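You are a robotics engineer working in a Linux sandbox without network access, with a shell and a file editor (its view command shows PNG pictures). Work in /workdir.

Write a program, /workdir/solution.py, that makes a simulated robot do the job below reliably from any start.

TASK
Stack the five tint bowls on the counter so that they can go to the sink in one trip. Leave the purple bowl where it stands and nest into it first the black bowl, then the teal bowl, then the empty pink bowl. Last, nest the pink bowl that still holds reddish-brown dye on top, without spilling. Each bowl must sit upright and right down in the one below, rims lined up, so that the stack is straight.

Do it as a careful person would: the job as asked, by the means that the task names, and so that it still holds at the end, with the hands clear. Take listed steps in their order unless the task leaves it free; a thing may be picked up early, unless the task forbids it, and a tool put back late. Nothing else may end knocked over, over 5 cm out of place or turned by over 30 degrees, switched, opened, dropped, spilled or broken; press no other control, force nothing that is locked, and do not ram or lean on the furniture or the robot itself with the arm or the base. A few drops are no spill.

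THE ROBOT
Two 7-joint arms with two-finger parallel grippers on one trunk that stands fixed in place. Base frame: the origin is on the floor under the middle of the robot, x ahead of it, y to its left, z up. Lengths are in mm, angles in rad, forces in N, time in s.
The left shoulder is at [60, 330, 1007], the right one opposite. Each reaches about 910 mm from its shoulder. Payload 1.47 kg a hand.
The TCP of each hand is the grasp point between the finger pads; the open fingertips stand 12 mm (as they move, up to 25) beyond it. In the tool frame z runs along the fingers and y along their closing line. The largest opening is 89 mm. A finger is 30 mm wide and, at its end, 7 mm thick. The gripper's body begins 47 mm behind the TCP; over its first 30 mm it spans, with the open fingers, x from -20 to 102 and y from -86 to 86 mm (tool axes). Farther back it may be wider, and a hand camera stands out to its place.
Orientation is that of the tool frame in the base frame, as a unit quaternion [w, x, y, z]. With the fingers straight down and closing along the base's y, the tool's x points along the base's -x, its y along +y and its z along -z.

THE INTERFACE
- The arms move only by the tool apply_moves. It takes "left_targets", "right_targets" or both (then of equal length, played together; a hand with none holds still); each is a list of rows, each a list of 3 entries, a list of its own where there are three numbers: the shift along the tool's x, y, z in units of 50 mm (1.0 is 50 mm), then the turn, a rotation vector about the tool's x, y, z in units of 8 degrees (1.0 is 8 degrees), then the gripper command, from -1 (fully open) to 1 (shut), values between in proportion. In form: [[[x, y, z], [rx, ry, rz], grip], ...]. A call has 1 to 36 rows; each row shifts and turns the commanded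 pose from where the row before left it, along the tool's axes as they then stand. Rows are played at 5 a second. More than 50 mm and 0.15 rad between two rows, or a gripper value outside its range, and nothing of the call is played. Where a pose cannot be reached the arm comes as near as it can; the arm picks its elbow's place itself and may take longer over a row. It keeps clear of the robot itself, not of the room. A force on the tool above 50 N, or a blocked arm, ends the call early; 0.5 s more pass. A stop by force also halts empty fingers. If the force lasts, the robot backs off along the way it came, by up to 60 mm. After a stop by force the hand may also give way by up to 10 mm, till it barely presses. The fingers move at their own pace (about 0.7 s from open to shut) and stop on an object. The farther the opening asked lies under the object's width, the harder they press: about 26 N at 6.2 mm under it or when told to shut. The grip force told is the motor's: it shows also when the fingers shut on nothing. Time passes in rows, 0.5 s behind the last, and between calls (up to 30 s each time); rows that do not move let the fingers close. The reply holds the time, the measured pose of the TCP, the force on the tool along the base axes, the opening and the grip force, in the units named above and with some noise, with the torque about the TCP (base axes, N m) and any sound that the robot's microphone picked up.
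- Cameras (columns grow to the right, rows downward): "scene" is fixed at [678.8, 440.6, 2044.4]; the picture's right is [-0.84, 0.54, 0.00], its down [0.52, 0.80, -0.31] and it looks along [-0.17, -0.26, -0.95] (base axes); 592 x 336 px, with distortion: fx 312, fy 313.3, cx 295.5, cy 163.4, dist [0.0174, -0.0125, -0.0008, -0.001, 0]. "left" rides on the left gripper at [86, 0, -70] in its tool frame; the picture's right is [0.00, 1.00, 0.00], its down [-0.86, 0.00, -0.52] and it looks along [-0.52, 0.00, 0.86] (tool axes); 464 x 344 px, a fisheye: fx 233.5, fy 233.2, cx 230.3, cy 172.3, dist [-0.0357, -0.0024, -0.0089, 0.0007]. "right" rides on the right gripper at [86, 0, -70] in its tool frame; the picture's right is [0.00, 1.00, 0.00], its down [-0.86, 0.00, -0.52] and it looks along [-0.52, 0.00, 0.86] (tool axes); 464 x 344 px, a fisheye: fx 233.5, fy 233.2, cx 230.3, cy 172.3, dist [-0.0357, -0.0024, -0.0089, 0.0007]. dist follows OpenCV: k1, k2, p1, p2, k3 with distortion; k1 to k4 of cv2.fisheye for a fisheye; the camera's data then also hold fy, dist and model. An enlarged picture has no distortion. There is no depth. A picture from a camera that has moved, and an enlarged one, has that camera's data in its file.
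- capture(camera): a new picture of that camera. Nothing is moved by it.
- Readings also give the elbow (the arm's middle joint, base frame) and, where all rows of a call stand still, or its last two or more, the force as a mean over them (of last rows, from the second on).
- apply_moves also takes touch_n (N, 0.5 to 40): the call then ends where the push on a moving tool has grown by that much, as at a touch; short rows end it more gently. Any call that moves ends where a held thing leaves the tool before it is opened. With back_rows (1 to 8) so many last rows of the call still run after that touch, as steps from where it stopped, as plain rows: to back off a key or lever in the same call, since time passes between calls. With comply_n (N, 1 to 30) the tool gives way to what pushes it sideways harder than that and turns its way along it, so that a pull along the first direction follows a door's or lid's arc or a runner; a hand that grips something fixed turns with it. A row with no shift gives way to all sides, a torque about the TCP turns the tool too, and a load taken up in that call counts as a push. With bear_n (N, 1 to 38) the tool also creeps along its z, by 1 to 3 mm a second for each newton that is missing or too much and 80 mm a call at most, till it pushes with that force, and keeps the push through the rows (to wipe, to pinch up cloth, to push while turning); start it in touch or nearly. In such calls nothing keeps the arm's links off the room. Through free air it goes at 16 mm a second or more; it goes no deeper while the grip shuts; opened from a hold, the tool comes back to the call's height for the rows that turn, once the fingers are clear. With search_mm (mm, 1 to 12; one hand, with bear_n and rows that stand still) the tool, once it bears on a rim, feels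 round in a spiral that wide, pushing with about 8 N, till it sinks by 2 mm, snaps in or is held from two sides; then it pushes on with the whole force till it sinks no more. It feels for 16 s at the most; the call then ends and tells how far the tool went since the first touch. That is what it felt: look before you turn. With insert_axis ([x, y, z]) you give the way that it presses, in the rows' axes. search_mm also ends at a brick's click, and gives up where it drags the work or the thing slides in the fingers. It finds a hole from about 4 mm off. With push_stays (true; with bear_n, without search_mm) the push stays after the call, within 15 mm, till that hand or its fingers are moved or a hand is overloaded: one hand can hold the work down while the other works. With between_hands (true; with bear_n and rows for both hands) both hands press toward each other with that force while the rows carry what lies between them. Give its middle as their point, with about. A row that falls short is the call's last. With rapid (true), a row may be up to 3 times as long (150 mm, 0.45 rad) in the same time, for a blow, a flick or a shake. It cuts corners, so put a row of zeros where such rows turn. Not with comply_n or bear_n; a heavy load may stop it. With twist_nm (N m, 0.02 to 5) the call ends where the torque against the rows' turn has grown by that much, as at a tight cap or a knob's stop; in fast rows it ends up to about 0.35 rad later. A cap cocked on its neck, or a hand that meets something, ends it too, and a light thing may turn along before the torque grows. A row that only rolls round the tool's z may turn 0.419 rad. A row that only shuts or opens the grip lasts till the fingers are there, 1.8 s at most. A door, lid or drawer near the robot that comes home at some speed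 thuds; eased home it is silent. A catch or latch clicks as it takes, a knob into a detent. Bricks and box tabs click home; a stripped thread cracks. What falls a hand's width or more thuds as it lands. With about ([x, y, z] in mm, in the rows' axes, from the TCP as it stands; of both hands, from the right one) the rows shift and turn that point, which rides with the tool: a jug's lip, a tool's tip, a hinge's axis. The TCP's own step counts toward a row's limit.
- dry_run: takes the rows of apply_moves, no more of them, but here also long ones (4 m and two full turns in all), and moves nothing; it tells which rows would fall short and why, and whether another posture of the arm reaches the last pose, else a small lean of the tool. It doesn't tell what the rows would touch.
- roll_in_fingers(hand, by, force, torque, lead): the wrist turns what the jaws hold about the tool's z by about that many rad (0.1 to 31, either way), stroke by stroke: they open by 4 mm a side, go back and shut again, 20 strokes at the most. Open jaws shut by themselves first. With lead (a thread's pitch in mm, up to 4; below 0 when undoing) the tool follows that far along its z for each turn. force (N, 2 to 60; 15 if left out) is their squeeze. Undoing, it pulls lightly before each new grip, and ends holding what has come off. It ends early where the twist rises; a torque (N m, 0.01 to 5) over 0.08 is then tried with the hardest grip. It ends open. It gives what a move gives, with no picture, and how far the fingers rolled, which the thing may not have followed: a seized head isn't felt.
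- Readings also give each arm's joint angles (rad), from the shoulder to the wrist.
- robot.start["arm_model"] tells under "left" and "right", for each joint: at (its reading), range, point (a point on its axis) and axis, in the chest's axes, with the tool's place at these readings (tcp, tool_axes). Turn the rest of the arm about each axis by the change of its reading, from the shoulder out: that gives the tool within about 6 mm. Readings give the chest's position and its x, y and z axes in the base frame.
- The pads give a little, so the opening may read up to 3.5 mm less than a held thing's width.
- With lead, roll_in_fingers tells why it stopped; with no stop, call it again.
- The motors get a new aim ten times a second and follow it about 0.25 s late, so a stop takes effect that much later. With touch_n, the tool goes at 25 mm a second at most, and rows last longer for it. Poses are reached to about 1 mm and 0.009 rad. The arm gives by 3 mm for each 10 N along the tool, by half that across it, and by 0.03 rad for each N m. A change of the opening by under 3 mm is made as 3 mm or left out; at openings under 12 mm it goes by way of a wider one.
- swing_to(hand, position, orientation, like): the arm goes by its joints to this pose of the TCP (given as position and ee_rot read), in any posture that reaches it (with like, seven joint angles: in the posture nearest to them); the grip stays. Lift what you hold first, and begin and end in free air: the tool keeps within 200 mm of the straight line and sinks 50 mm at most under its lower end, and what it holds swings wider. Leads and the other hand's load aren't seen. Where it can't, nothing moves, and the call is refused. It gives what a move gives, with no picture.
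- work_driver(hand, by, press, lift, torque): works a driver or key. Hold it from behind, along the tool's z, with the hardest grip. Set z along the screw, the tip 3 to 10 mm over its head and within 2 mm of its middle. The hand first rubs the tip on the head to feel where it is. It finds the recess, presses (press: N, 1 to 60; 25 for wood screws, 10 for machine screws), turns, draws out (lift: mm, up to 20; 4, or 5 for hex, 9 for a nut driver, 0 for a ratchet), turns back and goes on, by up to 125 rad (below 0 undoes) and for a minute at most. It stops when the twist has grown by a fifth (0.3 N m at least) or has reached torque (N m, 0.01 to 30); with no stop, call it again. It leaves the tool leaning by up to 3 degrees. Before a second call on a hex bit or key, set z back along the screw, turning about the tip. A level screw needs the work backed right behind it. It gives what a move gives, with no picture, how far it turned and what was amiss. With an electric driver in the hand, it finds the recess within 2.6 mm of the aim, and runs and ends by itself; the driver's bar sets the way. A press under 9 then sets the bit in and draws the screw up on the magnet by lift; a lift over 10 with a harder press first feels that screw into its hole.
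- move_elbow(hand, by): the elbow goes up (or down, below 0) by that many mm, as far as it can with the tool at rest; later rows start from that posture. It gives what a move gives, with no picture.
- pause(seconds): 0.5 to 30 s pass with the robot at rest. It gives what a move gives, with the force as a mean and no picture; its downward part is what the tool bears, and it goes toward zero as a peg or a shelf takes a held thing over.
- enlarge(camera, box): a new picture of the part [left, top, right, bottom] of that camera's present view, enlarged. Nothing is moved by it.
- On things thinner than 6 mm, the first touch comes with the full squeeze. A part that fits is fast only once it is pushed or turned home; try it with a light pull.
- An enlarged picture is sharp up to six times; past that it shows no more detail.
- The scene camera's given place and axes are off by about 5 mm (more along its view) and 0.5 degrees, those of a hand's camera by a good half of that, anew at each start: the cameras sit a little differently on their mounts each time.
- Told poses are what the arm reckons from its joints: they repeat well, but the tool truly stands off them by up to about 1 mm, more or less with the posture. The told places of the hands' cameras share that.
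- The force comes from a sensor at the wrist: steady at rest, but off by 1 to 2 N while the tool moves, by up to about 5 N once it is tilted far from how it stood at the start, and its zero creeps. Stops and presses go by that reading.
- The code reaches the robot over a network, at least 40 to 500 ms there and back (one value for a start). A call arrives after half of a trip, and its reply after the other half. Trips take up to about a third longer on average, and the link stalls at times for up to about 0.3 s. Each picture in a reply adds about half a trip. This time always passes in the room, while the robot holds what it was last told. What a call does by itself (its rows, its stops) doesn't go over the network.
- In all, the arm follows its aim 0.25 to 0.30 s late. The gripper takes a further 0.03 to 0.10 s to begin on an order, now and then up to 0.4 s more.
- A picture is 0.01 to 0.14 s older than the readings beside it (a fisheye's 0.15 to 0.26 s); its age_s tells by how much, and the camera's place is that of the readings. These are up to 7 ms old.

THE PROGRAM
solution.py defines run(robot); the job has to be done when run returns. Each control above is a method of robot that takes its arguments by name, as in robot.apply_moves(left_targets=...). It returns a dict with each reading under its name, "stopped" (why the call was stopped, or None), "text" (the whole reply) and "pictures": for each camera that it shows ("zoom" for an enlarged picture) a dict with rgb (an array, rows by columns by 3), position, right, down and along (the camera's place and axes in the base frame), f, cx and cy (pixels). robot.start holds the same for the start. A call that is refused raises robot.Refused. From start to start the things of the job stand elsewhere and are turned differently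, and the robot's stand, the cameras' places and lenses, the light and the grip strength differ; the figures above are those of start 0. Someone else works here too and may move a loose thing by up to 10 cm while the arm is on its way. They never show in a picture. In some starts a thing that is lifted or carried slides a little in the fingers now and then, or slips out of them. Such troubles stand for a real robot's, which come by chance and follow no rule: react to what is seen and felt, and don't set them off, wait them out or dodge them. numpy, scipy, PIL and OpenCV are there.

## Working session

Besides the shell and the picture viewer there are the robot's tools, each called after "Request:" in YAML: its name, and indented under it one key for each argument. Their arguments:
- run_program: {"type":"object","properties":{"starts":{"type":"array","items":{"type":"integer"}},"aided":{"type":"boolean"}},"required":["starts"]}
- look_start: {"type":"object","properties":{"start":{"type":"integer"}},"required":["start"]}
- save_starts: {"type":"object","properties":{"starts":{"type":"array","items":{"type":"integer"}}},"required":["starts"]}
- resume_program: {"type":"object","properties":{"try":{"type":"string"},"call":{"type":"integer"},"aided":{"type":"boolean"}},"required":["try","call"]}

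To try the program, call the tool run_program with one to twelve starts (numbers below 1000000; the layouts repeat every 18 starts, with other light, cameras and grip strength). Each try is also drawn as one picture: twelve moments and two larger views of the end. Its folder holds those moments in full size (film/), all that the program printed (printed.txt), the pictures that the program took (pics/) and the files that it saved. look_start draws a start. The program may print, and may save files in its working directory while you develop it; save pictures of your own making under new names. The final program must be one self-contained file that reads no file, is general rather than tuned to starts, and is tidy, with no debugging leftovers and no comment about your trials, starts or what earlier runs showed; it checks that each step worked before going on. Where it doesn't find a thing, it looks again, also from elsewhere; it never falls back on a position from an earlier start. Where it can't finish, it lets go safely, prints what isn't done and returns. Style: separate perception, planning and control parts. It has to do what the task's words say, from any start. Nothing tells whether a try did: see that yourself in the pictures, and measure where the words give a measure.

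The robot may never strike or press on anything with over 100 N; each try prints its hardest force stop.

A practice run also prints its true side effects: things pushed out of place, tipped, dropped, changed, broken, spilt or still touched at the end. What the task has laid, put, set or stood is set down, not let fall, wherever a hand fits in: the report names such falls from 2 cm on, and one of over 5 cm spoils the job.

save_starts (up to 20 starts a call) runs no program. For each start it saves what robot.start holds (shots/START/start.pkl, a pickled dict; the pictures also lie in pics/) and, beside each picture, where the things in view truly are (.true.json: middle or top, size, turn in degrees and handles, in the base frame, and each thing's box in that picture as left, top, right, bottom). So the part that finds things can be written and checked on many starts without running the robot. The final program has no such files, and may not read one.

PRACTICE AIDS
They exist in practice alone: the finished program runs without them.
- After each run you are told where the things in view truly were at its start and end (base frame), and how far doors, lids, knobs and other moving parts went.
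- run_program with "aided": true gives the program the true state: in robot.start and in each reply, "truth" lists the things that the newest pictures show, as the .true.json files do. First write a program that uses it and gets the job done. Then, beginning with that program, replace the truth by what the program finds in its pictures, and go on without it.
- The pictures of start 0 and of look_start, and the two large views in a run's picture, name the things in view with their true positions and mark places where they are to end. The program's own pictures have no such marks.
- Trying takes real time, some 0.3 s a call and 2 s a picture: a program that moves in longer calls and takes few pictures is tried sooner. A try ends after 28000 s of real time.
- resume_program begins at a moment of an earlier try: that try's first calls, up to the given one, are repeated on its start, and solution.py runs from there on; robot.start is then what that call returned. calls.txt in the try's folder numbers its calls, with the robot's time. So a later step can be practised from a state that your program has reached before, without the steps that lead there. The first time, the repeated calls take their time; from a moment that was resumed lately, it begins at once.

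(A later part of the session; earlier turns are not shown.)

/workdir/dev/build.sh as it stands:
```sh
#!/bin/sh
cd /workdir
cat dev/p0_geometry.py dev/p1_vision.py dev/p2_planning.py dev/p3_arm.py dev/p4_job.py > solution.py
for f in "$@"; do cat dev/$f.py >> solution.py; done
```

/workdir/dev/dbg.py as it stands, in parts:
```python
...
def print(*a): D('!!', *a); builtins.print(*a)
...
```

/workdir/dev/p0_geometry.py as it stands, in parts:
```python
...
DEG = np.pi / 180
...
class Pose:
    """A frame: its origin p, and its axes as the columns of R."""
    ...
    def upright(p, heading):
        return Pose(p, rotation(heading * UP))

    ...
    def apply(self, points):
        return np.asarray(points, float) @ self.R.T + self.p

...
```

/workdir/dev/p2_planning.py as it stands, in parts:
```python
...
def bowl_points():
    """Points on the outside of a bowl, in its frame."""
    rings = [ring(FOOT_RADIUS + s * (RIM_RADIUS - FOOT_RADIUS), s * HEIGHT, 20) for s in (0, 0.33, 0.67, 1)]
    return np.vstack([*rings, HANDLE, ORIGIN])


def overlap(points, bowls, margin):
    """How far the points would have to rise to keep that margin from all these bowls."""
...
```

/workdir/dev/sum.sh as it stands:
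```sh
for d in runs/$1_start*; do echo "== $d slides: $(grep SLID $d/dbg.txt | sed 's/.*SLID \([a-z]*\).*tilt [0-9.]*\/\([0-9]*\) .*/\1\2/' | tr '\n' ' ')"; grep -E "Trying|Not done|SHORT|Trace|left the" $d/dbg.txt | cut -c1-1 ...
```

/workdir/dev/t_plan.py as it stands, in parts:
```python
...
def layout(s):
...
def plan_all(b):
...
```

Request:
run_program:
  starts: [36,37,38,39,40,41,42,43,44,45,46,47]
  aided: true

```text
start 36: the program ran to its end; ended at 387 s after 223 calls; force stops 0; side effects: none; picture: runs/018_start36/film.png
truly, at the start (base frame, mm): black tint bowl middle [649.0, 304.0, 936.0], turned 0.0 degrees; purple tint bowl top [690.0, 124.0, 909.0], turned 0.0 degrees; teal tint bowl middle [575.0, -101.0, 936.0], turned 14.0 degrees; black bowl top [630.0, 304.0, 909.0], turned 0.0 degrees; pink tint bowl middle [602.0, 541.0, 936.0], turned 82.0 degrees; teal bowl top [557.0, -106.0, 909.0], turned 14.0 degrees; pink tint bowl middle [589.0, -340.0, 936.0], turned 92.0 degrees; pink tint bowl top [599.0, 523.0, 909.0], turned 82.0 degrees
truly, at the end (base frame, mm): black tint bowl middle [675.0, 136.0, 949.0], turned 143.0 degrees; teal tint bowl middle [684.0, 107.0, 963.0], turned -109.0 degrees; black bowl top [691.0, 125.0, 923.0], turned 143.0 degrees; pink tint bowl middle [684.0, 142.0, 978.0], turned 107.0 degrees; teal bowl top [690.0, 125.0, 937.0], turned -109.0 degrees; pink tint bowl middle [683.0, 107.0, 992.0], turned -109.0 degrees; pink tint bowl top [690.0, 125.0, 951.0], turned 107.0 degrees; second purple clip jaw middle [800.0, 443.0, 917.0], turned to -0.0 degrees (shut 0.0, open 28.0); purple sectioning clip middle [799.0, 441.0, 910.0], turned -110.0 degrees; measuring beaker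 middle [830.0, 560.0, 955.0], turned -90.0 degrees; black tint brush middle [819.0, -251.0, 908.0], turned -86.0 degrees; foil drawer middle [688.0, -163.0, 770.0], slid to 0.0 (shut 0.0, open 352.0); first purple clip jaw middle [830.0, 303.0, 917.0], turned to -0.0 degrees (shut 0.0, open 28.0); purple sectioning clip middle [830.0, 301.0, 910.0], turned -80.0 degrees; top roller drawer middle [686.0, 687.0, 757.0], slid to 0.0 (shut 0.0, open 352.0); tint drawer middle [688.0, 262.0, 770.0], slid to 0.0 (shut 0.0, open 352.0)
truly, parts that move: foil drawer slides from 0 (shut) to 352 (open) mm: 0 at the start, 0 to 0 on the way, 0 at the end; second purple clip jaw turns from 0 (shut) to 28 (open) degrees: -0 at the start, -0 to -0 on the way, -0 at the end; first purple clip jaw turns from 0 (shut) to 28 (open) degrees: -0 at the start, -0 to -0 on the way, -0 at the end; tint drawer slides from 0 (shut) to 352 (open) mm: 0 at the start, 0 to 0 on the way, 0 at the end; top roller drawer slides from 0 (shut) to 352 (open) mm: 0 at the start, 0 to 0 on the way, 0 at the end; color mixer start button slides from 0 (shut) to 3 (open) mm: -0 at the start, -0 to -0 on the way, -0 at the end; color scale tare button slides from 0 (shut) to 2 (open) mm: -0 at the start, -0 to -0 on the way, -0 at the end; color mixer whisk turns from 0 (shut) to 360 (open) degrees: -0 at the start, -0 to -0 on the way, -0 at the end
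The five bowls are stacked.

start 37: the program ran to its end; ended at 370 s after 211 calls; force stops 0; side effects: none; picture: runs/018_start37/film.png
truly, at the start (base frame, mm): black tint bowl middle [660.0, 239.0, 936.0], turned -86.0 degrees; purple tint bowl top [698.0, 50.0, 909.0], turned 0.0 degrees; teal tint bowl middle [631.0, -221.0, 936.0], turned -136.0 degrees; black bowl top [659.0, 257.0, 909.0], turned -86.0 degrees; pink tint bowl middle [653.0, 464.0, 936.0], turned -44.0 degrees; teal bowl top [644.0, -208.0, 909.0], turned -136.0 degrees; pink tint bowl middle [632.0, -434.0, 936.0], turned -88.0 degrees; pink tint bowl top [640.0, 477.0, 909.0], turned -44.0 degrees
truly, at the end (base frame, mm): black tint bowl middle [693.0, 67.0, 949.0], turned 108.0 degrees; teal tint bowl middle [693.0, 32.0, 964.0], turned -108.0 degrees; black bowl top [700.0, 49.0, 923.0], turned 108.0 degrees; pink tint bowl middle [683.0, 60.0, 978.0], turned 144.0 degrees; teal bowl top [699.0, 49.0, 937.0], turned -108.0 degrees; pink tint bowl middle [683.0, 38.0, 992.0], turned -144.0 degrees; pink tint bowl top [699.0, 49.0, 951.0], turned 144.0 degrees; second purple clip jaw middle [808.0, 370.0, 917.0], turned to -0.0 degrees (shut 0.0, open 28.0); purple sectioning clip middle [807.0, 368.0, 910.0], turned -110.0 degrees; black tint brush middle [827.0, -325.0, 908.0], turned -86.0 degrees; first purple clip jaw middle [838.0, 229.0, 917.0], turned to -0.0 degrees (shut 0.0, open 28.0); purple sectioning clip middle [838.0, 228.0, 910.0], turned -80.0 degrees; tint drawer middle [738.0, 262.0, 770.0], slid to 0.0 (shut 0.0, open 352.0); foil drawer middle [738.0, -163.0, 770.0], slid to 0.0 (shut 0.0, open 352.0); measuring beaker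 middle [880.0, 560.0, 955.0], turned -90.0 degrees; purple tint bowl middle [718.0, 49.0, 936.0], turned 0.0 degrees
truly, parts that move: foil drawer slides from 0 (shut) to 352 (open) mm: 0 at the start, 0 to 0 on the way, 0 at the end; second purple clip jaw turns from 0 (shut) to 28 (open) degrees: -0 at the start, -0 to -0 on the way, -0 at the end; first purple clip jaw turns from 0 (shut) to 28 (open) degrees: -0 at the start, -0 to -0 on the way, -0 at the end; tint drawer slides from 0 (shut) to 352 (open) mm: 0 at the start, 0 to 0 on the way, 0 at the end; color mixer start button slides from 0 (shut) to 3 (open) mm: -0 at the start, -0 to -0 on the way, -0 at the end; top perm drawer slides from 0 (shut) to 352 (open) mm: 0 at the start, 0 to 0 on the way, 0 at the end; color scale tare button slides from 0 (shut) to 2 (open) mm: -0 at the start, -0 to -0 on the way, -0 at the end; top roller drawer slides from 0 (shut) to 352 (open) mm: 0 at the start, 0 to 0 on the way, 0 at the end
The five bowls are stacked.

start 38: the program ran to its end; ended at 353 s after 199 calls; force stops 0; side effects: none; picture: runs/018_start38/film.png
truly, at the start (base frame, mm): black tint bowl middle [689.0, 230.0, 936.0], turned 0.0 degrees; purple tint bowl top [730.0, 50.0, 909.0], turned 0.0 degrees; teal tint bowl middle [684.0, -130.0, 936.0], turned -10.0 degrees; black bowl top [670.0, 230.0, 909.0], turned 0.0 degrees; pink tint bowl middle [689.0, 527.0, 936.0], turned 139.0 degrees; teal bowl top [666.0, -127.0, 909.0], turned -10.0 degrees; pink tint bowl middle [666.0, -423.0, 936.0], turned -107.0 degrees; pink tint bowl top [703.0, 515.0, 909.0], turned 139.0 degrees
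truly, at the end (base frame, mm): black tint bowl middle [713.0, 57.0, 949.0], turned 145.0 degrees; teal tint bowl middle [723.0, 28.0, 963.0], turned -107.0 degrees; black bowl top [729.0, 46.0, 923.0], turned 145.0 degrees; pink tint bowl middle [722.0, 63.0, 978.0], turned 109.0 degrees; teal bowl top [728.0, 46.0, 937.0], turned -107.0 degrees; pink tint bowl middle [713.0, 35.0, 992.0], turned -145.0 degrees; pink tint bowl top [728.0, 45.0, 951.0], turned 109.0 degrees; second purple clip jaw middle [840.0, 370.0, 917.0], turned to -0.0 degrees (shut 0.0, open 28.0); purple sectioning clip middle [839.0, 368.0, 910.0], turned -110.0 degrees; black tint brush middle [859.0, -325.0, 908.0], turned -86.0 degrees; first purple clip jaw middle [870.0, 229.0, 917.0], turned to -0.0 degrees (shut 0.0, open 28.0); purple sectioning clip middle [870.0, 228.0, 910.0], turned -80.0 degrees
truly, parts that move: second purple clip jaw turns from 0 (shut) to 28 (open) degrees: -0 at the start, -0 to -0 on the way, -0 at the end; first purple clip jaw turns from 0 (shut) to 28 (open) degrees: -0 at the start, -0 to -0 on the way, -0 at the end; tint drawer slides from 0 (shut) to 352 (open) mm: 0 at the start, 0 to 0 on the way, 0 at the end; foil drawer slides from 0 (shut) to 352 (open) mm: 0 at the start, 0 to 0 on the way, 0 at the end; color mixer start button slides from 0 (shut) to 3 (open) mm: -0 at the start, -0 to -0 on the way, -0 at the end; color scale tare button slides from 0 (shut) to 2 (open) mm: -0 at the start, -0 to -0 on the way, -0 at the end; top roller drawer slides from 0 (shut) to 352 (open) mm: 0 at the start, 0 to 0 on the way, 0 at the end; top perm drawer slides from 0 (shut) to 352 (open) mm: 0 at the start, 0 to 0 on the way, 0 at the end
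The five bowls are stacked.

start 39: the program ran to its end; ended at 460 s after 211 calls; force stops 0; side effects: none; picture: runs/018_start39/film.png
truly, at the start (base frame, mm): black tint bowl middle [658.0, 218.0, 936.0], turned 99.0 degrees; purple tint bowl top [706.0, -27.0, 909.0], turned -88.0 degrees; teal tint bowl middle [609.0, -241.0, 936.0], turned -23.0 degrees; black bowl top [661.0, 200.0, 909.0], turned 99.0 degrees; pink tint bowl middle [579.0, 431.0, 936.0], turned -72.0 degrees; teal bowl top [592.0, -234.0, 909.0], turned -23.0 degrees; pink tint bowl middle [661.0, -486.0, 936.0], turned -34.0 degrees; pink tint bowl top [573.0, 449.0, 909.0], turned -72.0 degrees
truly, at the end (base frame, mm): black tint bowl middle [700.0, -9.0, 949.0], turned 127.0 degrees; teal tint bowl middle [701.0, -39.0, 964.0], turned -125.0 degrees; black bowl top [711.0, -24.0, 923.0], turned 127.0 degrees; pink tint bowl middle [700.0, -10.0, 979.0], turned 128.0 degrees; teal bowl top [711.0, -24.0, 937.0], turned -125.0 degrees; pink tint bowl middle [701.0, -40.0, 992.0], turned -124.0 degrees; pink tint bowl top [711.0, -23.0, 951.0], turned 128.0 degrees; second purple clip jaw middle [800.0, 280.0, 917.0], turned to -0.0 degrees (shut 0.0, open 28.0); purple sectioning clip middle [799.0, 278.0, 910.0], turned -110.0 degrees; black tint brush middle [819.0, -414.0, 908.0], turned -86.0 degrees; tint drawer middle [688.0, 212.0, 770.0], slid to 0.0 (shut 0.0, open 352.0); measuring beaker middle [830.0, 510.0, 955.0], turned -90.0 degrees; foil drawer middle [687.0, -213.0, 770.0], slid to 0.0 (shut 0.0, open 352.0); first purple clip jaw middle [830.0, 140.0, 917.0], turned to -0.0 degrees (shut 0.0, open 28.0); purple sectioning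 clip middle [830.0, 138.0, 910.0], turned -80.0 degrees; pink tail comb middle [810.0, -104.0, 907.0], turned -95.0 degrees
truly, parts that move: foil drawer slides from 0 (shut) to 352 (open) mm: 0 at the start, 0 to 0 on the way, 0 at the end; second purple clip jaw turns from 0 (shut) to 28 (open) degrees: -0 at the start, -0 to -0 on the way, -0 at the end; tint drawer slides from 0 (shut) to 352 (open) mm: 0 at the start, 0 to 0 on the way, 0 at the end; first purple clip jaw turns from 0 (shut) to 28 (open) degrees: -0 at the start, -0 to -0 on the way, -0 at the end; color mixer start button slides from 0 (shut) to 3 (open) mm: -0 at the start, -0 to -0 on the way, -0 at the end; color scale tare button slides from 0 (shut) to 2 (open) mm: -0 at the start, -0 to -0 on the way, -0 at the end; top perm drawer slides from 0 (shut) to 352 (open) mm: 0 at the start, 0 to 0 on the way, 0 at the end
The five bowls are stacked.

start 40: the program ran to its end; ended at 380 s after 216 calls; force stops 0; side effects: none; picture: runs/018_start40/film.png
truly, at the start (base frame, mm): black tint bowl middle [682.0, 219.0, 936.0], turned -2.0 degrees; purple tint bowl top [771.0, 50.0, 909.0], turned 0.0 degrees; teal tint bowl middle [730.0, -140.0, 936.0], turned 0.0 degrees; black bowl top [664.0, 220.0, 909.0], turned -2.0 degrees; pink tint bowl middle [636.0, 452.0, 936.0], turned -46.0 degrees; teal bowl top [711.0, -140.0, 909.0], turned 0.0 degrees; pink tint bowl middle [738.0, -305.0, 936.0], turned 166.0 degrees; pink tint bowl top [623.0, 465.0, 909.0], turned -46.0 degrees
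truly, at the end (base frame, mm): black tint bowl middle [757.0, 61.0, 950.0], turned 143.0 degrees; teal tint bowl middle [757.0, 39.0, 964.0], turned -145.0 degrees; black bowl top [772.0, 50.0, 923.0], turned 143.0 degrees; pink tint bowl middle [757.0, 61.0, 978.0], turned 143.0 degrees; teal bowl top [772.0, 50.0, 937.0], turned -145.0 degrees; pink tint bowl middle [757.0, 39.0, 992.0], turned -145.0 degrees; pink tint bowl top [771.0, 50.0, 951.0], turned 143.0 degrees; second purple clip jaw middle [881.0, 370.0, 917.0], turned to -0.0 degrees (shut 0.0, open 28.0); purple sectioning clip middle [880.0, 368.0, 910.0], turned -110.0 degrees; foil drawer middle [738.0, -163.0, 770.0], slid to 0.0 (shut 0.0, open 352.0); tint drawer middle [738.0, 262.0, 770.0], slid to 0.0 (shut 0.0, open 352.0); measuring beaker middle [880.0, 560.0, 955.0], turned -90.0 degrees; black tint brush middle [900.0, -325.0, 908.0], turned -86.0 degrees
truly, parts that move: foil drawer slides from 0 (shut) to 352 (open) mm: 0 at the start, 0 to 0 on the way, 0 at the end; first purple clip jaw turns from 0 (shut) to 28 (open) degrees: -0 at the start, -0 to -0 on the way, -0 at the end; second purple clip jaw turns from 0 (shut) to 28 (open) degrees: -0 at the start, -0 to -0 on the way, -0 at the end; tint drawer slides from 0 (shut) to 352 (open) mm: 0 at the start, 0 to 0 on the way, 0 at the end; color mixer start button slides from 0 (shut) to 3 (open) mm: -0 at the start, -0 to -0 on the way, -0 at the end; color scale tare button slides from 0 (shut) to 2 (open) mm: -0 at the start, -0 to -0 on the way, -0 at the end; color mixer whisk turns from 0 (shut) to 360 (open) degrees: -0 at the start, -0 to -0 on the way, -0 at the end; top roller drawer slides from 0 (shut) to 352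 (open) mm: 0 at the start, 0 to 0 on the way, 0 at the end
The five bowls are stacked.

start 41: the program ran to its end; ended at 400 s after 223 calls; force stops 0; side effects: none; picture: runs/018_start41/film.png
truly, at the start (base frame, mm): black tint bowl middle [636.0, 254.0, 936.0], turned 36.0 degrees; purple tint bowl top [740.0, 19.0, 909.0], turned 0.0 degrees; teal tint bowl middle [699.0, -174.0, 936.0], turned 165.0 degrees; black bowl top [621.0, 243.0, 909.0], turned 36.0 degrees; pink tint bowl middle [711.0, 520.0, 936.0], turned 77.0 degrees; teal bowl top [717.0, -179.0, 909.0], turned 165.0 degrees; pink tint bowl middle [703.0, -413.0, 936.0], turned -25.0 degrees; pink tint bowl top [707.0, 502.0, 909.0], turned 77.0 degrees
truly, at the end (base frame, mm): black tint bowl middle [734.0, 31.0, 949.0], turned 110.0 degrees; teal tint bowl middle [725.0, 2.0, 963.0], turned -142.0 degrees; black bowl top [741.0, 13.0, 923.0], turned 110.0 degrees; pink tint bowl middle [724.0, 23.0, 977.0], turned 146.0 degrees; teal bowl top [741.0, 13.0, 937.0], turned -142.0 degrees; pink tint bowl middle [734.0, -5.0, 992.0], turned -106.0 degrees; pink tint bowl top [741.0, 14.0, 951.0], turned 146.0 degrees; second purple clip jaw middle [850.0, 338.0, 917.0], turned to -0.0 degrees (shut 0.0, open 28.0); purple sectioning clip middle [849.0, 336.0, 910.0], turned -110.0 degrees; tint drawer middle [738.0, 262.0, 770.0], slid to 0.0 (shut 0.0, open 352.0); black tint brush middle [869.0, -356.0, 908.0], turned -86.0 degrees; foil drawer middle [738.0, -163.0, 770.0], slid to 0.0 (shut 0.0, open 352.0); measuring beaker middle [880.0, 560.0, 955.0], turned -90.0 degrees
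truly, parts that move: foil drawer slides from 0 (shut) to 352 (open) mm: 0 at the start, 0 to 0 on the way, 0 at the end; second purple clip jaw turns from 0 (shut) to 28 (open) degrees: -0 at the start, -0 to -0 on the way, -0 at the end; first purple clip jaw turns from 0 (shut) to 28 (open) degrees: -0 at the start, -0 to -0 on the way, -0 at the end; tint drawer slides from 0 (shut) to 352 (open) mm: 0 at the start, 0 to 0 on the way, 0 at the end; color scale tare button slides from 0 (shut) to 2 (open) mm: -0 at the start, -0 to -0 on the way, -0 at the end; color mixer start button slides from 0 (shut) to 3 (open) mm: -0 at the start, -0 to -0 on the way, -0 at the end; top roller drawer slides from 0 (shut) to 352 (open) mm: 0 at the start, 0 to 0 on the way, 0 at the end; top perm drawer slides from 0 (shut) to 352 (open) mm: 0 at the start, 0 to 0 on the way, 0 at the end
The five bowls are stacked.

start 42: the program ran to its end; ended at 315 s after 202 calls; force stops 0; side effects: none; picture: runs/018_start42/film.png
truly, at the start (base frame, mm): black tint bowl middle [772.0, 245.0, 936.0], turned -94.0 degrees; purple tint bowl top [802.0, 65.0, 909.0], turned -178.0 degrees; teal tint bowl middle [747.0, -136.0, 936.0], turned -175.0 degrees; black bowl top [773.0, 264.0, 909.0], turned -94.0 degrees; pink tint bowl middle [661.0, 462.0, 936.0], turned 99.0 degrees; teal bowl top [765.0, -134.0, 909.0], turned -175.0 degrees; pink tint bowl middle [749.0, -403.0, 936.0], turned -163.0 degrees; pink tint bowl top [664.0, 444.0, 909.0], turned 99.0 degrees
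truly, at the end (base frame, mm): black tint bowl middle [790.0, 76.0, 949.0], turned 147.0 degrees; teal tint bowl middle [791.0, 55.0, 963.0], turned -141.0 degrees; black bowl top [806.0, 66.0, 923.0], turned 147.0 degrees; pink tint bowl middle [789.0, 76.0, 978.0], turned 147.0 degrees; teal bowl top [806.0, 66.0, 937.0], turned -141.0 degrees; pink tint bowl middle [791.0, 54.0, 992.0], turned -141.0 degrees; pink tint bowl top [805.0, 66.0, 951.0], turned 147.0 degrees; second purple clip jaw middle [900.0, 396.0, 917.0], turned to -0.0 degrees (shut 0.0, open 28.0); purple sectioning clip middle [899.0, 394.0, 910.0], turned -110.0 degrees
truly, parts that move: first purple clip jaw turns from 0 (shut) to 28 (open) degrees: -0 at the start, -0 to -0 on the way, -0 at the end; second purple clip jaw turns from 0 (shut) to 28 (open) degrees: -0 at the start, -0 to -0 on the way, -0 at the end; tint drawer slides from 0 (shut) to 352 (open) mm: 0 at the start, 0 to 0 on the way, 0 at the end; color mixer whisk turns from 0 (shut) to 360 (open) degrees: -0 at the start, -0 to -0 on the way, -0 at the end; color mixer start button slides from 0 (shut) to 3 (open) mm: -0 at the start, -0 to -0 on the way, -0 at the end; foil drawer slides from 0 (shut) to 352 (open) mm: 0 at the start, 0 to 0 on the way, 0 at the end; color scale tare button slides from 0 (shut) to 2 (open) mm: -0 at the start, -0 to -0 on the way, -0 at the end; top roller drawer slides from 0 (shut) to 352 (open) mm: 0 at the start, 0 to 0 on the way, 0 at the end
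The five bowls are stacked.

start 43: the program ran to its end; ended at 385 s after 205 calls; force stops 0; side effects: none; picture: runs/018_start43/film.png
truly, at the start (base frame, mm): black tint bowl middle [680.0, 180.0, 936.0], turned 0.0 degrees; purple tint bowl top [721.0, 0.0, 909.0], turned 0.0 degrees; teal tint bowl middle [679.0, -190.0, 936.0], turned 0.0 degrees; black bowl top [661.0, 180.0, 909.0], turned 0.0 degrees; pink tint bowl middle [668.0, 384.0, 936.0], turned 174.0 degrees; teal bowl top [661.0, -190.0, 909.0], turned 0.0 degrees; pink tint bowl middle [683.0, -371.0, 936.0], turned -161.0 degrees; pink tint bowl top [686.0, 382.0, 909.0], turned 174.0 degrees
truly, at the end (base frame, mm): black tint bowl middle [714.0, 18.0, 950.0], turned 108.0 degrees; teal tint bowl middle [713.0, -17.0, 964.0], turned -109.0 degrees; black bowl top [721.0, 1.0, 923.0], turned 108.0 degrees; pink tint bowl middle [704.0, 11.0, 978.0], turned 144.0 degrees; teal bowl top [720.0, 0.0, 937.0], turned -109.0 degrees; pink tint bowl middle [704.0, -10.0, 992.0], turned -145.0 degrees; pink tint bowl top [719.0, 1.0, 951.0], turned 144.0 degrees; second purple clip jaw middle [831.0, 319.0, 917.0], turned to -0.0 degrees (shut 0.0, open 28.0); purple sectioning clip middle [830.0, 317.0, 910.0], turned -110.0 degrees; black tint brush middle [850.0, -375.0, 908.0], turned -86.0 degrees; first purple clip jaw middle [861.0, 179.0, 917.0], turned to -0.0 degrees (shut 0.0, open 28.0); purple sectioning clip middle [861.0, 177.0, 910.0], turned -80.0 degrees
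truly, parts that move: second purple clip jaw turns from 0 (shut) to 28 (open) degrees: -0 at the start, -0 to -0 on the way, -0 at the end; first purple clip jaw turns from 0 (shut) to 28 (open) degrees: -0 at the start, -0 to -0 on the way, -0 at the end; tint drawer slides from 0 (shut) to 352 (open) mm: 0 at the start, 0 to 0 on the way, 0 at the end; foil drawer slides from 0 (shut) to 352 (open) mm: 0 at the start, 0 to 0 on the way, 0 at the end; color mixer start button slides from 0 (shut) to 3 (open) mm: -0 at the start, -0 to -0 on the way, -0 at the end; color scale tare button slides from 0 (shut) to 2 (open) mm: -0 at the start, -0 to -0 on the way, -0 at the end; top roller drawer slides from 0 (shut) to 352 (open) mm: 0 at the start, 0 to 0 on the way, 0 at the end; top perm drawer slides from 0 (shut) to 352 (open) mm: 0 at the start, 0 to 0 on the way, 0 at the end
The five bowls are stacked.

start 44: the program ran to its end; ended at 382 s after 216 calls; force stops 0; side effects: none; picture: runs/018_start44/film.png
truly, at the start (base frame, mm): black tint bowl middle [749.0, 260.0, 936.0], turned 0.0 degrees; purple tint bowl top [790.0, 80.0, 909.0], turned 0.0 degrees; teal tint bowl middle [682.0, -115.0, 936.0], turned 70.0 degrees; black bowl top [730.0, 260.0, 909.0], turned 0.0 degrees; pink tint bowl middle [750.0, 516.0, 936.0], turned -45.0 degrees; teal bowl top [676.0, -132.0, 909.0], turned 70.0 degrees; pink tint bowl middle [756.0, -363.0, 936.0], turned -156.0 degrees; pink tint bowl top [737.0, 529.0, 909.0], turned -45.0 degrees
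truly, at the end (base frame, mm): black tint bowl middle [775.0, 92.0, 949.0], turned 142.0 degrees; teal tint bowl middle [774.0, 70.0, 963.0], turned -145.0 degrees; black bowl top [790.0, 80.0, 923.0], turned 142.0 degrees; pink tint bowl middle [774.0, 91.0, 978.0], turned 143.0 degrees; teal bowl top [790.0, 81.0, 937.0], turned -145.0 degrees; pink tint bowl middle [773.0, 69.0, 992.0], turned -145.0 degrees; pink tint bowl top [790.0, 81.0, 951.0], turned 143.0 degrees; second purple clip jaw middle [900.0, 399.0, 917.0], turned to -0.0 degrees (shut 0.0, open 28.0); purple sectioning clip middle [899.0, 397.0, 910.0], turned -110.0 degrees; foil drawer middle [788.0, -163.0, 770.0], slid to 0.0 (shut 0.0, open 352.0)
truly, parts that move: foil drawer slides from 0 (shut) to 352 (open) mm: 0 at the start, 0 to 0 on the way, 0 at the end; first purple clip jaw turns from 0 (shut) to 28 (open) degrees: -0 at the start, -0 to -0 on the way, -0 at the end; second purple clip jaw turns from 0 (shut) to 28 (open) degrees: -0 at the start, -0 to -0 on the way, -0 at the end; tint drawer slides from 0 (shut) to 352 (open) mm: 0 at the start, 0 to 0 on the way, 0 at the end; color mixer start button slides from 0 (shut) to 3 (open) mm: -0 at the start, -0 to -0 on the way, -0 at the end; top roller drawer slides from 0 (shut) to 352 (open) mm: 0 at the start, 0 to 0 on the way, 0 at the end; color scale tare button slides from 0 (shut) to 2 (open) mm: -0 at the start, -0 to -0 on the way, -0 at the end; top perm drawer slides from 0 (shut) to 352 (open) mm: 0 at the start, 0 to 0 on the way, 0 at the end
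The five bowls are stacked.

start 45: the program ran to its end; ended at 419 s after 237 calls; force stops 0; side effects: none; picture: runs/018_start45/film.png
truly, at the start (base frame, mm): black tint bowl middle [702.0, 194.0, 936.0], turned -1.0 degrees; purple tint bowl top [740.0, -4.0, 909.0], turned 0.0 degrees; teal tint bowl middle [704.0, -214.0, 936.0], turned -74.0 degrees; black bowl top [683.0, 194.0, 909.0], turned -1.0 degrees; pink tint bowl middle [700.0, 378.0, 936.0], turned -70.0 degrees; teal bowl top [699.0, -196.0, 909.0], turned -74.0 degrees; pink tint bowl middle [703.0, -468.0, 936.0], turned 85.0 degrees; pink tint bowl top [694.0, 396.0, 909.0], turned -70.0 degrees
truly, at the end (base frame, mm): black tint bowl middle [733.0, 10.0, 950.0], turned 108.0 degrees; teal tint bowl middle [733.0, -26.0, 964.0], turned -108.0 degrees; black bowl top [740.0, -7.0, 923.0], turned 108.0 degrees; pink tint bowl middle [724.0, 2.0, 978.0], turned 144.0 degrees; teal bowl top [739.0, -8.0, 937.0], turned -108.0 degrees; pink tint bowl middle [724.0, -20.0, 992.0], turned -144.0 degrees; pink tint bowl top [739.0, -8.0, 951.0], turned 144.0 degrees; second purple clip jaw middle [850.0, 315.0, 917.0], turned to -0.0 degrees (shut 0.0, open 28.0); purple sectioning clip middle [849.0, 313.0, 910.0], turned -110.0 degrees; tint drawer middle [738.0, 262.0, 770.0], slid to 0.0 (shut 0.0, open 352.0); black tint brush middle [869.0, -379.0, 908.0], turned -86.0 degrees
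truly, parts that move: foil drawer slides from 0 (shut) to 352 (open) mm: 0 at the start, 0 to 0 on the way, 0 at the end; second purple clip jaw turns from 0 (shut) to 28 (open) degrees: -0 at the start, -0 to -0 on the way, -0 at the end; first purple clip jaw turns from 0 (shut) to 28 (open) degrees: -0 at the start, -0 to -0 on the way, -0 at the end; tint drawer slides from 0 (shut) to 352 (open) mm: 0 at the start, 0 to 0 on the way, 0 at the end; color mixer start button slides from 0 (shut) to 3 (open) mm: -0 at the start, -0 to -0 on the way, -0 at the end; color scale tare button slides from 0 (shut) to 2 (open) mm: -0 at the start, -0 to -0 on the way, -0 at the end; color mixer whisk turns from 0 (shut) to 360 (open) degrees: -0 at the start, -0 to -0 on the way, -0 at the end; top perm drawer slides from 0 (shut) to 352 (open) mm: 0 at the start, 0 to 0 on the way, 0 at the end
The five bowls are stacked.

start 46: the program ran to its end; ended at 315 s after 186 calls; force stops 0; side effects: none; picture: runs/018_start46/film.png
truly, at the start (base frame, mm): black tint bowl middle [630.0, 296.0, 936.0], turned 77.0 degrees; purple tint bowl top [689.0, 50.0, 909.0], turned 0.0 degrees; teal tint bowl middle [639.0, -133.0, 936.0], turned -111.0 degrees; black bowl top [626.0, 278.0, 909.0], turned 77.0 degrees; pink tint bowl middle [684.0, 531.0, 936.0], turned 0.0 degrees; teal bowl top [646.0, -116.0, 909.0], turned -111.0 degrees; pink tint bowl middle [603.0, -395.0, 936.0], turned 95.0 degrees; pink tint bowl top [665.0, 531.0, 909.0], turned 0.0 degrees; purple tint bowl middle [708.0, 50.0, 936.0], turned 0.0 degrees
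truly, at the end (base frame, mm): black tint bowl middle [682.0, 66.0, 949.0], turned 109.0 degrees; teal tint bowl middle [682.0, 31.0, 964.0], turned -107.0 degrees; black bowl top [688.0, 48.0, 923.0], turned 109.0 degrees; pink tint bowl middle [673.0, 60.0, 978.0], turned 145.0 degrees; teal bowl top [687.0, 48.0, 937.0], turned -107.0 degrees; pink tint bowl middle [673.0, 39.0, 992.0], turned -144.0 degrees; pink tint bowl top [687.0, 49.0, 951.0], turned 145.0 degrees; second purple clip jaw middle [799.0, 369.0, 917.0], turned to -0.0 degrees (shut 0.0, open 28.0); purple sectioning clip middle [798.0, 367.0, 910.0], turned -110.0 degrees; black tint brush middle [818.0, -325.0, 908.0], turned -86.0 degrees; first purple clip jaw middle [829.0, 229.0, 917.0], turned to -0.0 degrees (shut 0.0, open 28.0); purple sectioning clip middle [829.0, 227.0, 910.0], turned -80.0 degrees; tint drawer middle [738.0, 262.0, 770.0], slid to 0.0 (shut 0.0, open 352.0); foil drawer middle [738.0, -163.0, 770.0], slid to 0.0 (shut 0.0, open 352.0); measuring beaker middle [880.0, 560.0, 955.0], turned -90.0 degrees; purple tint bowl middle [706.0, 48.0, 936.0], turned 0.0 degrees
truly, parts that move: foil drawer slides from 0 (shut) to 352 (open) mm: 0 at the start, 0 to 0 on the way, 0 at the end; second purple clip jaw turns from 0 (shut) to 28 (open) degrees: -0 at the start, -0 to -0 on the way, -0 at the end; first purple clip jaw turns from 0 (shut) to 28 (open) degrees: -0 at the start, -0 to -0 on the way, -0 at the end; tint drawer slides from 0 (shut) to 352 (open) mm: 0 at the start, 0 to 0 on the way, 0 at the end; color mixer start button slides from 0 (shut) to 3 (open) mm: -0 at the start, -0 to -0 on the way, -0 at the end; color scale tare button slides from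 0 (shut) to 2 (open) mm: -0 at the start, -0 to -0 on the way, -0 at the end; top roller drawer slides from 0 (shut) to 352 (open) mm: 0 at the start, 0 to 0 on the way, 0 at the end; top perm drawer slides from 0 (shut) to 352 (open) mm: 0 at the start, 0 to 0 on the way, 0 at the end
The five bowls are stacked.

start 47: the program ran to its end; ended at 373 s after 228 calls; force stops 0; side effects: none; picture: runs/018_start47/film.png
truly, at the start (base frame, mm): black tint bowl middle [667.0, 180.0, 936.0], turned 0.0 degrees; purple tint bowl top [708.0, 0.0, 909.0], turned 0.0 degrees; teal tint bowl middle [679.0, -210.0, 936.0], turned 104.0 degrees; black bowl top [648.0, 180.0, 909.0], turned 0.0 degrees; pink tint bowl middle [668.0, 389.0, 936.0], turned 90.0 degrees; teal bowl top [683.0, -228.0, 909.0], turned 104.0 degrees; pink tint bowl middle [686.0, -445.0, 936.0], turned -42.0 degrees; pink tint bowl top [668.0, 370.0, 909.0], turned 90.0 degrees
truly, at the end (base frame, mm): black tint bowl middle [703.0, 18.0, 950.0], turned 107.0 degrees; teal tint bowl middle [702.0, -17.0, 964.0], turned -109.0 degrees; black bowl top [709.0, 1.0, 923.0], turned 107.0 degrees; pink tint bowl middle [694.0, 12.0, 978.0], turned 142.0 degrees; teal bowl top [709.0, 0.0, 937.0], turned -109.0 degrees; pink tint bowl middle [693.0, -10.0, 992.0], turned -145.0 degrees; pink tint bowl top [709.0, 1.0, 951.0], turned 142.0 degrees; second purple clip jaw middle [818.0, 320.0, 917.0], turned to -0.0 degrees (shut 0.0, open 28.0); purple sectioning clip middle [817.0, 318.0, 910.0], turned -110.0 degrees; black tint brush middle [837.0, -375.0, 908.0], turned -86.0 degrees; first purple clip jaw middle [848.0, 179.0, 917.0], turned to -0.0 degrees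 (shut 0.0, open 28.0); purple sectioning clip middle [848.0, 178.0, 910.0], turned -80.0 degrees; purple tint bowl middle [727.0, 1.0, 936.0], turned -1.0 degrees
truly, parts that move: second purple clip jaw turns from 0 (shut) to 28 (open) degrees: -0 at the start, -0 to -0 on the way, -0 at the end; first purple clip jaw turns from 0 (shut) to 28 (open) degrees: -0 at the start, -0 to -0 on the way, -0 at the end; tint drawer slides from 0 (shut) to 352 (open) mm: 0 at the start, 0 to 0 on the way, 0 at the end; foil drawer slides from 0 (shut) to 352 (open) mm: 0 at the start, 0 to 0 on the way, 0 at the end; color mixer start button slides from 0 (shut) to 3 (open) mm: -0 at the start, -0 to -0 on the way, -0 at the end; color scale tare button slides from 0 (shut) to 2 (open) mm: -0 at the start, -0 to -0 on the way, -0 at the end; top roller drawer slides from 0 (shut) to 352 (open) mm: 0 at the start, 0 to 0 on the way, 0 at the end; top perm drawer slides from 0 (shut) to 352 (open) mm: 0 at the start, 0 to 0 on the way, 0 at the end
The five bowls are stacked.
```

```bash
cd /workdir; sh dev/sum.sh 018
```

```text
== runs/018_start36 slides: black3 teal3 pink9 pink4 
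0.3/1 1.3/0 1.3/1 0.5/0    STACK purple 0.0 0.0 0.0 0 black -1.2 -0.1 13.0 2 teal -1.0 -0.5 27.0 1 pink -1.6 -0.7 42.0 2 dye -2.0 -0.5 56.0 0
== runs/018_start37 slides: 
1.7/0 0.3/0 0.3/1 0.8/0    STACK purple 0.0 0.0 0.0 0 black -0.3 0.4 13.0 2 teal -0.3 0.6 28.0 0 pink -1.0 0.1 42.0 1 dye -1.0 -0.1 56.0 0
== runs/018_start38 slides: dye0 
1.1/1 0.7/0 1.0/1 0.6/1    STACK purple 0.0 0.0 0.0 0 black -0.8 0.4 13.0 1 teal -0.6 -0.3 27.0 2 pink -1.0 -0.5 42.0 1 dye -0.8 -0.4 56.0 1
== runs/018_start39 slides: black0 teal4 pink2 pink4 dye4 
1.7/2 0.1/0 0.3/1 0.8/0    STACK purple 0.0 0.0 0.0 0 black 0.1 0.2 13.0 1 teal 0.6 0.2 28.0 1 pink 0.4 -0.6 43.0 2 dye 0.3 -0.7 56.0 0
== runs/018_start40 slides: 
0.4/0 1.0/1 1.3/0 0.3/1    STACK purple 0.0 0.0 0.0 0 black -0.2 -0.1 14.0 0 teal 0.2 -0.4 28.0 1 pink -0.2 -0.1 42.0 2 dye 0.2 -0.4 56.0 1
== runs/018_start41 slides: pink0 
4.2/0 1.0/0 0.8/1 1.0/0    STACK purple 0.0 0.0 0.0 0 black -0.7 0.6 13.0 1 teal -1.4 0.4 27.0 1 pink -1.7 -0.3 41.0 3 dye -1.9 -0.2 56.0 0
== runs/018_start42 slides: dye2 
0.2/1 0.4/0 0.8/1 0.4/1    STACK purple 0.0 0.0 0.0 0 black -0.5 -0.1 13.0 1 teal -0.6 0.6 27.0 2 pink -1.5 -0.1 42.0 0 dye -0.6 -0.4 56.0 1
== runs/018_start43 slides: pink3 dye2 
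3.2/1 0.7/1 0.8/0 1.5/0    STACK purple 0.0 0.0 0.0 0 black -0.3 -0.6 14.0 2 teal -1.0 -0.5 28.0 1 pink -1.0 -0.9 42.0 2 dye -0.8 -0.4 56.0 0
== runs/018_start44 slides: 
0.7/0 1.6/1 0.8/1 0.6/1    STACK purple 0.0 0.0 0.0 0 black -0.4 0.6 13.0 1 teal -0.8 0.6 27.0 3 pink -1.2 -0.1 42.0 3 dye -1.8 -0.4 56.0 1
== runs/018_start45 slides: 
4.1/1 0.7/1 1.5/1 0.4/1    STACK purple 0.0 0.0 0.0 0 black -0.3 0.4 14.0 2 teal -0.3 -0.4 28.0 0 pink -0.0 -0.9 42.0 2 dye -0.0 -1.1 56.0 1
== runs/018_start46 slides: 
2.1/0 0.6/1 1.1/0 0.9/0    STACK purple 0.0 0.0 0.0 0 black 0.0 0.5 13.0 2 teal -0.6 0.7 28.0 2 pink 0.2 1.4 42.0 2 dye -0.0 1.9 56.0 0
== runs/018_start47 slides: 
2.2/0 0.7/0 0.4/1 0.6/1    STACK purple 0.0 0.0 0.0 0 black -0.6 -0.7 14.0 2 teal -1.0 -0.5 28.0 1 pink -0.4 -0.4 42.0 1 dye -0.8 -0.4 56.0 1
```

```bash
cd /workdir && sh dev/build.sh && cat > dev/t_rand.py <<'E'
import sys; sys.path.insert(0,'dev')
from t_plan import *
rng=np.random.default_rng(int(sys.argv[1]))
L=[layout(s) for s in range(18)]
if sys.argv[1]=='0':
    for n in L[0]: 
        a=np.array([l[n].p for l in L]); print(n,a[:,:2].min(0).round(),a[:,:2].max(0).round())
def clear(b):
    pts=bowl_points()
    return all(overlap(b[i].apply(pts),[b[j]],6.0)<=0 for i in b for j in b if i!=j)
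bad=0;N=0;t0=time.time()
while time.time()-t0<400:
    base=L[rng.integers(18)]
    b={n:Pose.upright(p.p+[rng.uniform(-25,25),rng.uniform(-25,25),0],rng.uniform(-np.pi,np.pi)) for n,p in base.items()}
    if not clear(b): continue
    b0=dict(b); N+=1; r=plan_all(b)
    low=min(int(x.split(')')[0]) for x in r.split('(')[1:]) if '(' in r else 0
    if 'NONE' in r or low<-3: bad+=1; print({n:(round(p.p[0]),round(p.p[1]),round(p.heading/DEG)) for n,p in b0.items()},r,flush=True)
print(N,bad)
E
(python3 dev/t_rand.py 0 > /tmp/r0 & python3 dev/t_rand.py 1 > /tmp/r1; wait); cat /tmp/r0 /tmp/r1 | cut -c1-330 | head -40; tail -qn1 /tmp/r0 /tmp/r1
```

```text
black [585. 164.] [773. 311.]
purple [611. -27.] [802. 131.]
teal [ 557. -234.] [765. -56.]
pink [573. 370.] [737. 540.]
dye [ 590. -486.] [ 773. -304.]
{'black': (657, 204, -164), 'purple': (762, 28, -117), 'teal': (718, -155, -45), 'pink': (599, 486, 123), 'dye': (736, -301, -3)} black -164: pick45>135(148) | teal -45: turn10 turn-10 turn10 turn-10 turn10 NONE | pink 123: pick45>171(146) | dye -3: turn-120 pick45>243(75)
{'black': (641, 211, 42), 'purple': (704, 22, 117), 'teal': (651, -157, 169), 'pink': (674, 379, 0), 'dye': (646, -363, -89)} black 42: turn20 turn-10 turn10 turn-10 turn10 NONE | teal 169: pick45>225(186) | pink 0: turn150 pick45>153(213) | dye -89: pick34>225(38)
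{'black': (649, 212, 169), 'purple': (766, 40, -103), 'teal': (710, -133, 27), 'pink': (621, 445, 7), 'dye': (741, -299, 151)} black 169: pick45>113(76) | teal 27: turn20 turn-10 turn10 turn-10 turn10 NONE | pink 7: turn150 pick45>149(164) | dye 151: pick45>221(122)
{'black': (654, 328, 72), 'purple': (682, 145, 73), 'teal': (572, -110, 90), 'pink': (575, 508, -63), 'dye': (610, -369, 28)} black 72: turn20 turn-10 turn10 turn-10 turn10 NONE | teal 90: turn110 pick45>253(92) | pink -63: turn-100 pick45>145(252) | dye 28: turn150 pick45>217(145)
{'black': (637, 173, -103), 'purple': (720, -25, 169), 'teal': (681, -181, -63), 'pink': (686, 373, -83), 'dye': (689, -383, 90)} black -103: pick34>133(36) | teal -63: turn10 turn-10 turn10 turn-10 turn10 NONE | pink -83: turn-90 pick45>97(42) | dye 90: pick45>241(32)
{'black': (672, 166, 23), 'purple': (704, 21, -72), 'teal': (695, -223, 22), 'pink': (659, 366, -70), 'dye': (691, -422, -142)} black 23: turn40 turn-10 turn10 turn-10 turn10 NONE | teal 22: turn140 pick45>252(107) | pink -70: turn-110 pick45>144(207) | dye -142: pick45>216(187)
{'black': (629, 249, -4), 'purple': (751, 29, -132), 'teal': (744, -143, 42), 'pink': (601, 496, 174), 'dye': (697, -308, -175)} black -4: turn150 pick45>120(114) | teal 42: turn60 turn-10 turn10 turn-10 turn10 NONE | pink 174: pick45>156(177) | dye -175: pick45>228(128)
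{'black': (626, 167, -30), 'purple': (703, -6, 113), 'teal': (691, -243, 97), 'pink': (688, 346, -101), 'dye': (691, -425, 156)} black -30: turn-20 turn10 turn-10 turn10 turn-10 NONE | teal 97: turn90 pick45>221(202) | pink -101: pick45>149(69) | dye 156: pick45>257(81)
1299 8
{'black': (627, 207, -97), 'purple': (719, -3, 171), 'teal': (640, -155, 8), 'pink': (640, 399, 159), 'dye': (648, -360, 93)} black -97: pick34>135(38) | teal 8: turn-80 turn10 turn-10 turn10 turn-10 NONE | pink 159: pick45>99(52) | dye 93: turn80 pick45>243(120)
{'black': (671, 235, 37), 'purple': (723, 34, 71), 'teal': (743, -129, 29), 'pink': (629, 532, 153), 'dye': (731, -325, 96)} black 37: turn130 pick45>143(198) | teal 29: turn40 turn-10 turn10 turn-10 turn10 NONE | pink 153: pick45>107(84) | dye 96: turn80 pick45>251(83)
{'black': (652, 179, 26), 'purple': (698, -18, 117), 'teal': (652, -181, -59), 'pink': (665, 365, -170), 'dye': (695, -380, 103)} black 26: turn140 pick45>153(207) | teal -59: turn10 turn-10 turn10 turn-10 turn10 NONE | pink -170: pick45>117(141) | dye 103: turn70 pick45>225(192)
{'black': (646, 184, 40), 'purple': (709, -3, 92), 'teal': (657, -184, -71), 'pink': (702, 365, -115), 'dye': (719, -358, -157)} black 40: turn20 turn-10 turn10 turn-10 turn10 NONE | teal -71: turn-100 pick45>236(162) | pink -115: turn-60 pick45>128(167) | dye -157: pick45>236(151)
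{'black': (656, 202, 42), 'purple': (702, 8, 107), 'teal': (687, -237, 23), 'pink': (662, 371, -119), 'dye': (692, -426, 86)} black 42: turn30 turn-10 turn10 turn-10 turn10 NONE | teal 23: turn140 pick45>251(116) | pink -119: turn-60 pick45>143(203) | dye 86: pick25>215(31)
{'black': (663, 175, 18), 'purple': (687, 11, 126), 'teal': (670, -251, -93), 'pink': (668, 367, -82), 'dye': (677, -429, -1)} black 18: turn40 turn-10 turn10 turn-10 turn10 NONE | teal -93: pick45>234(65) | pink -82: turn-90 pick45>126(182) | dye -1: turn150 pick45>234(174)
{'black': (605, 282, 61), 'purple': (613, 36, -81), 'teal': (560, -142, 36), 'pink': (588, 505, -157), 'dye': (577, -335, 111)} black 61: turn110 pick45>135(280) | teal 36: turn-10 turn10 turn-10 turn10 turn-10 NONE | pink -157: pick45>99(151) | dye 111: pick45>243(205)
1365 7
1299 8
1365 7
```

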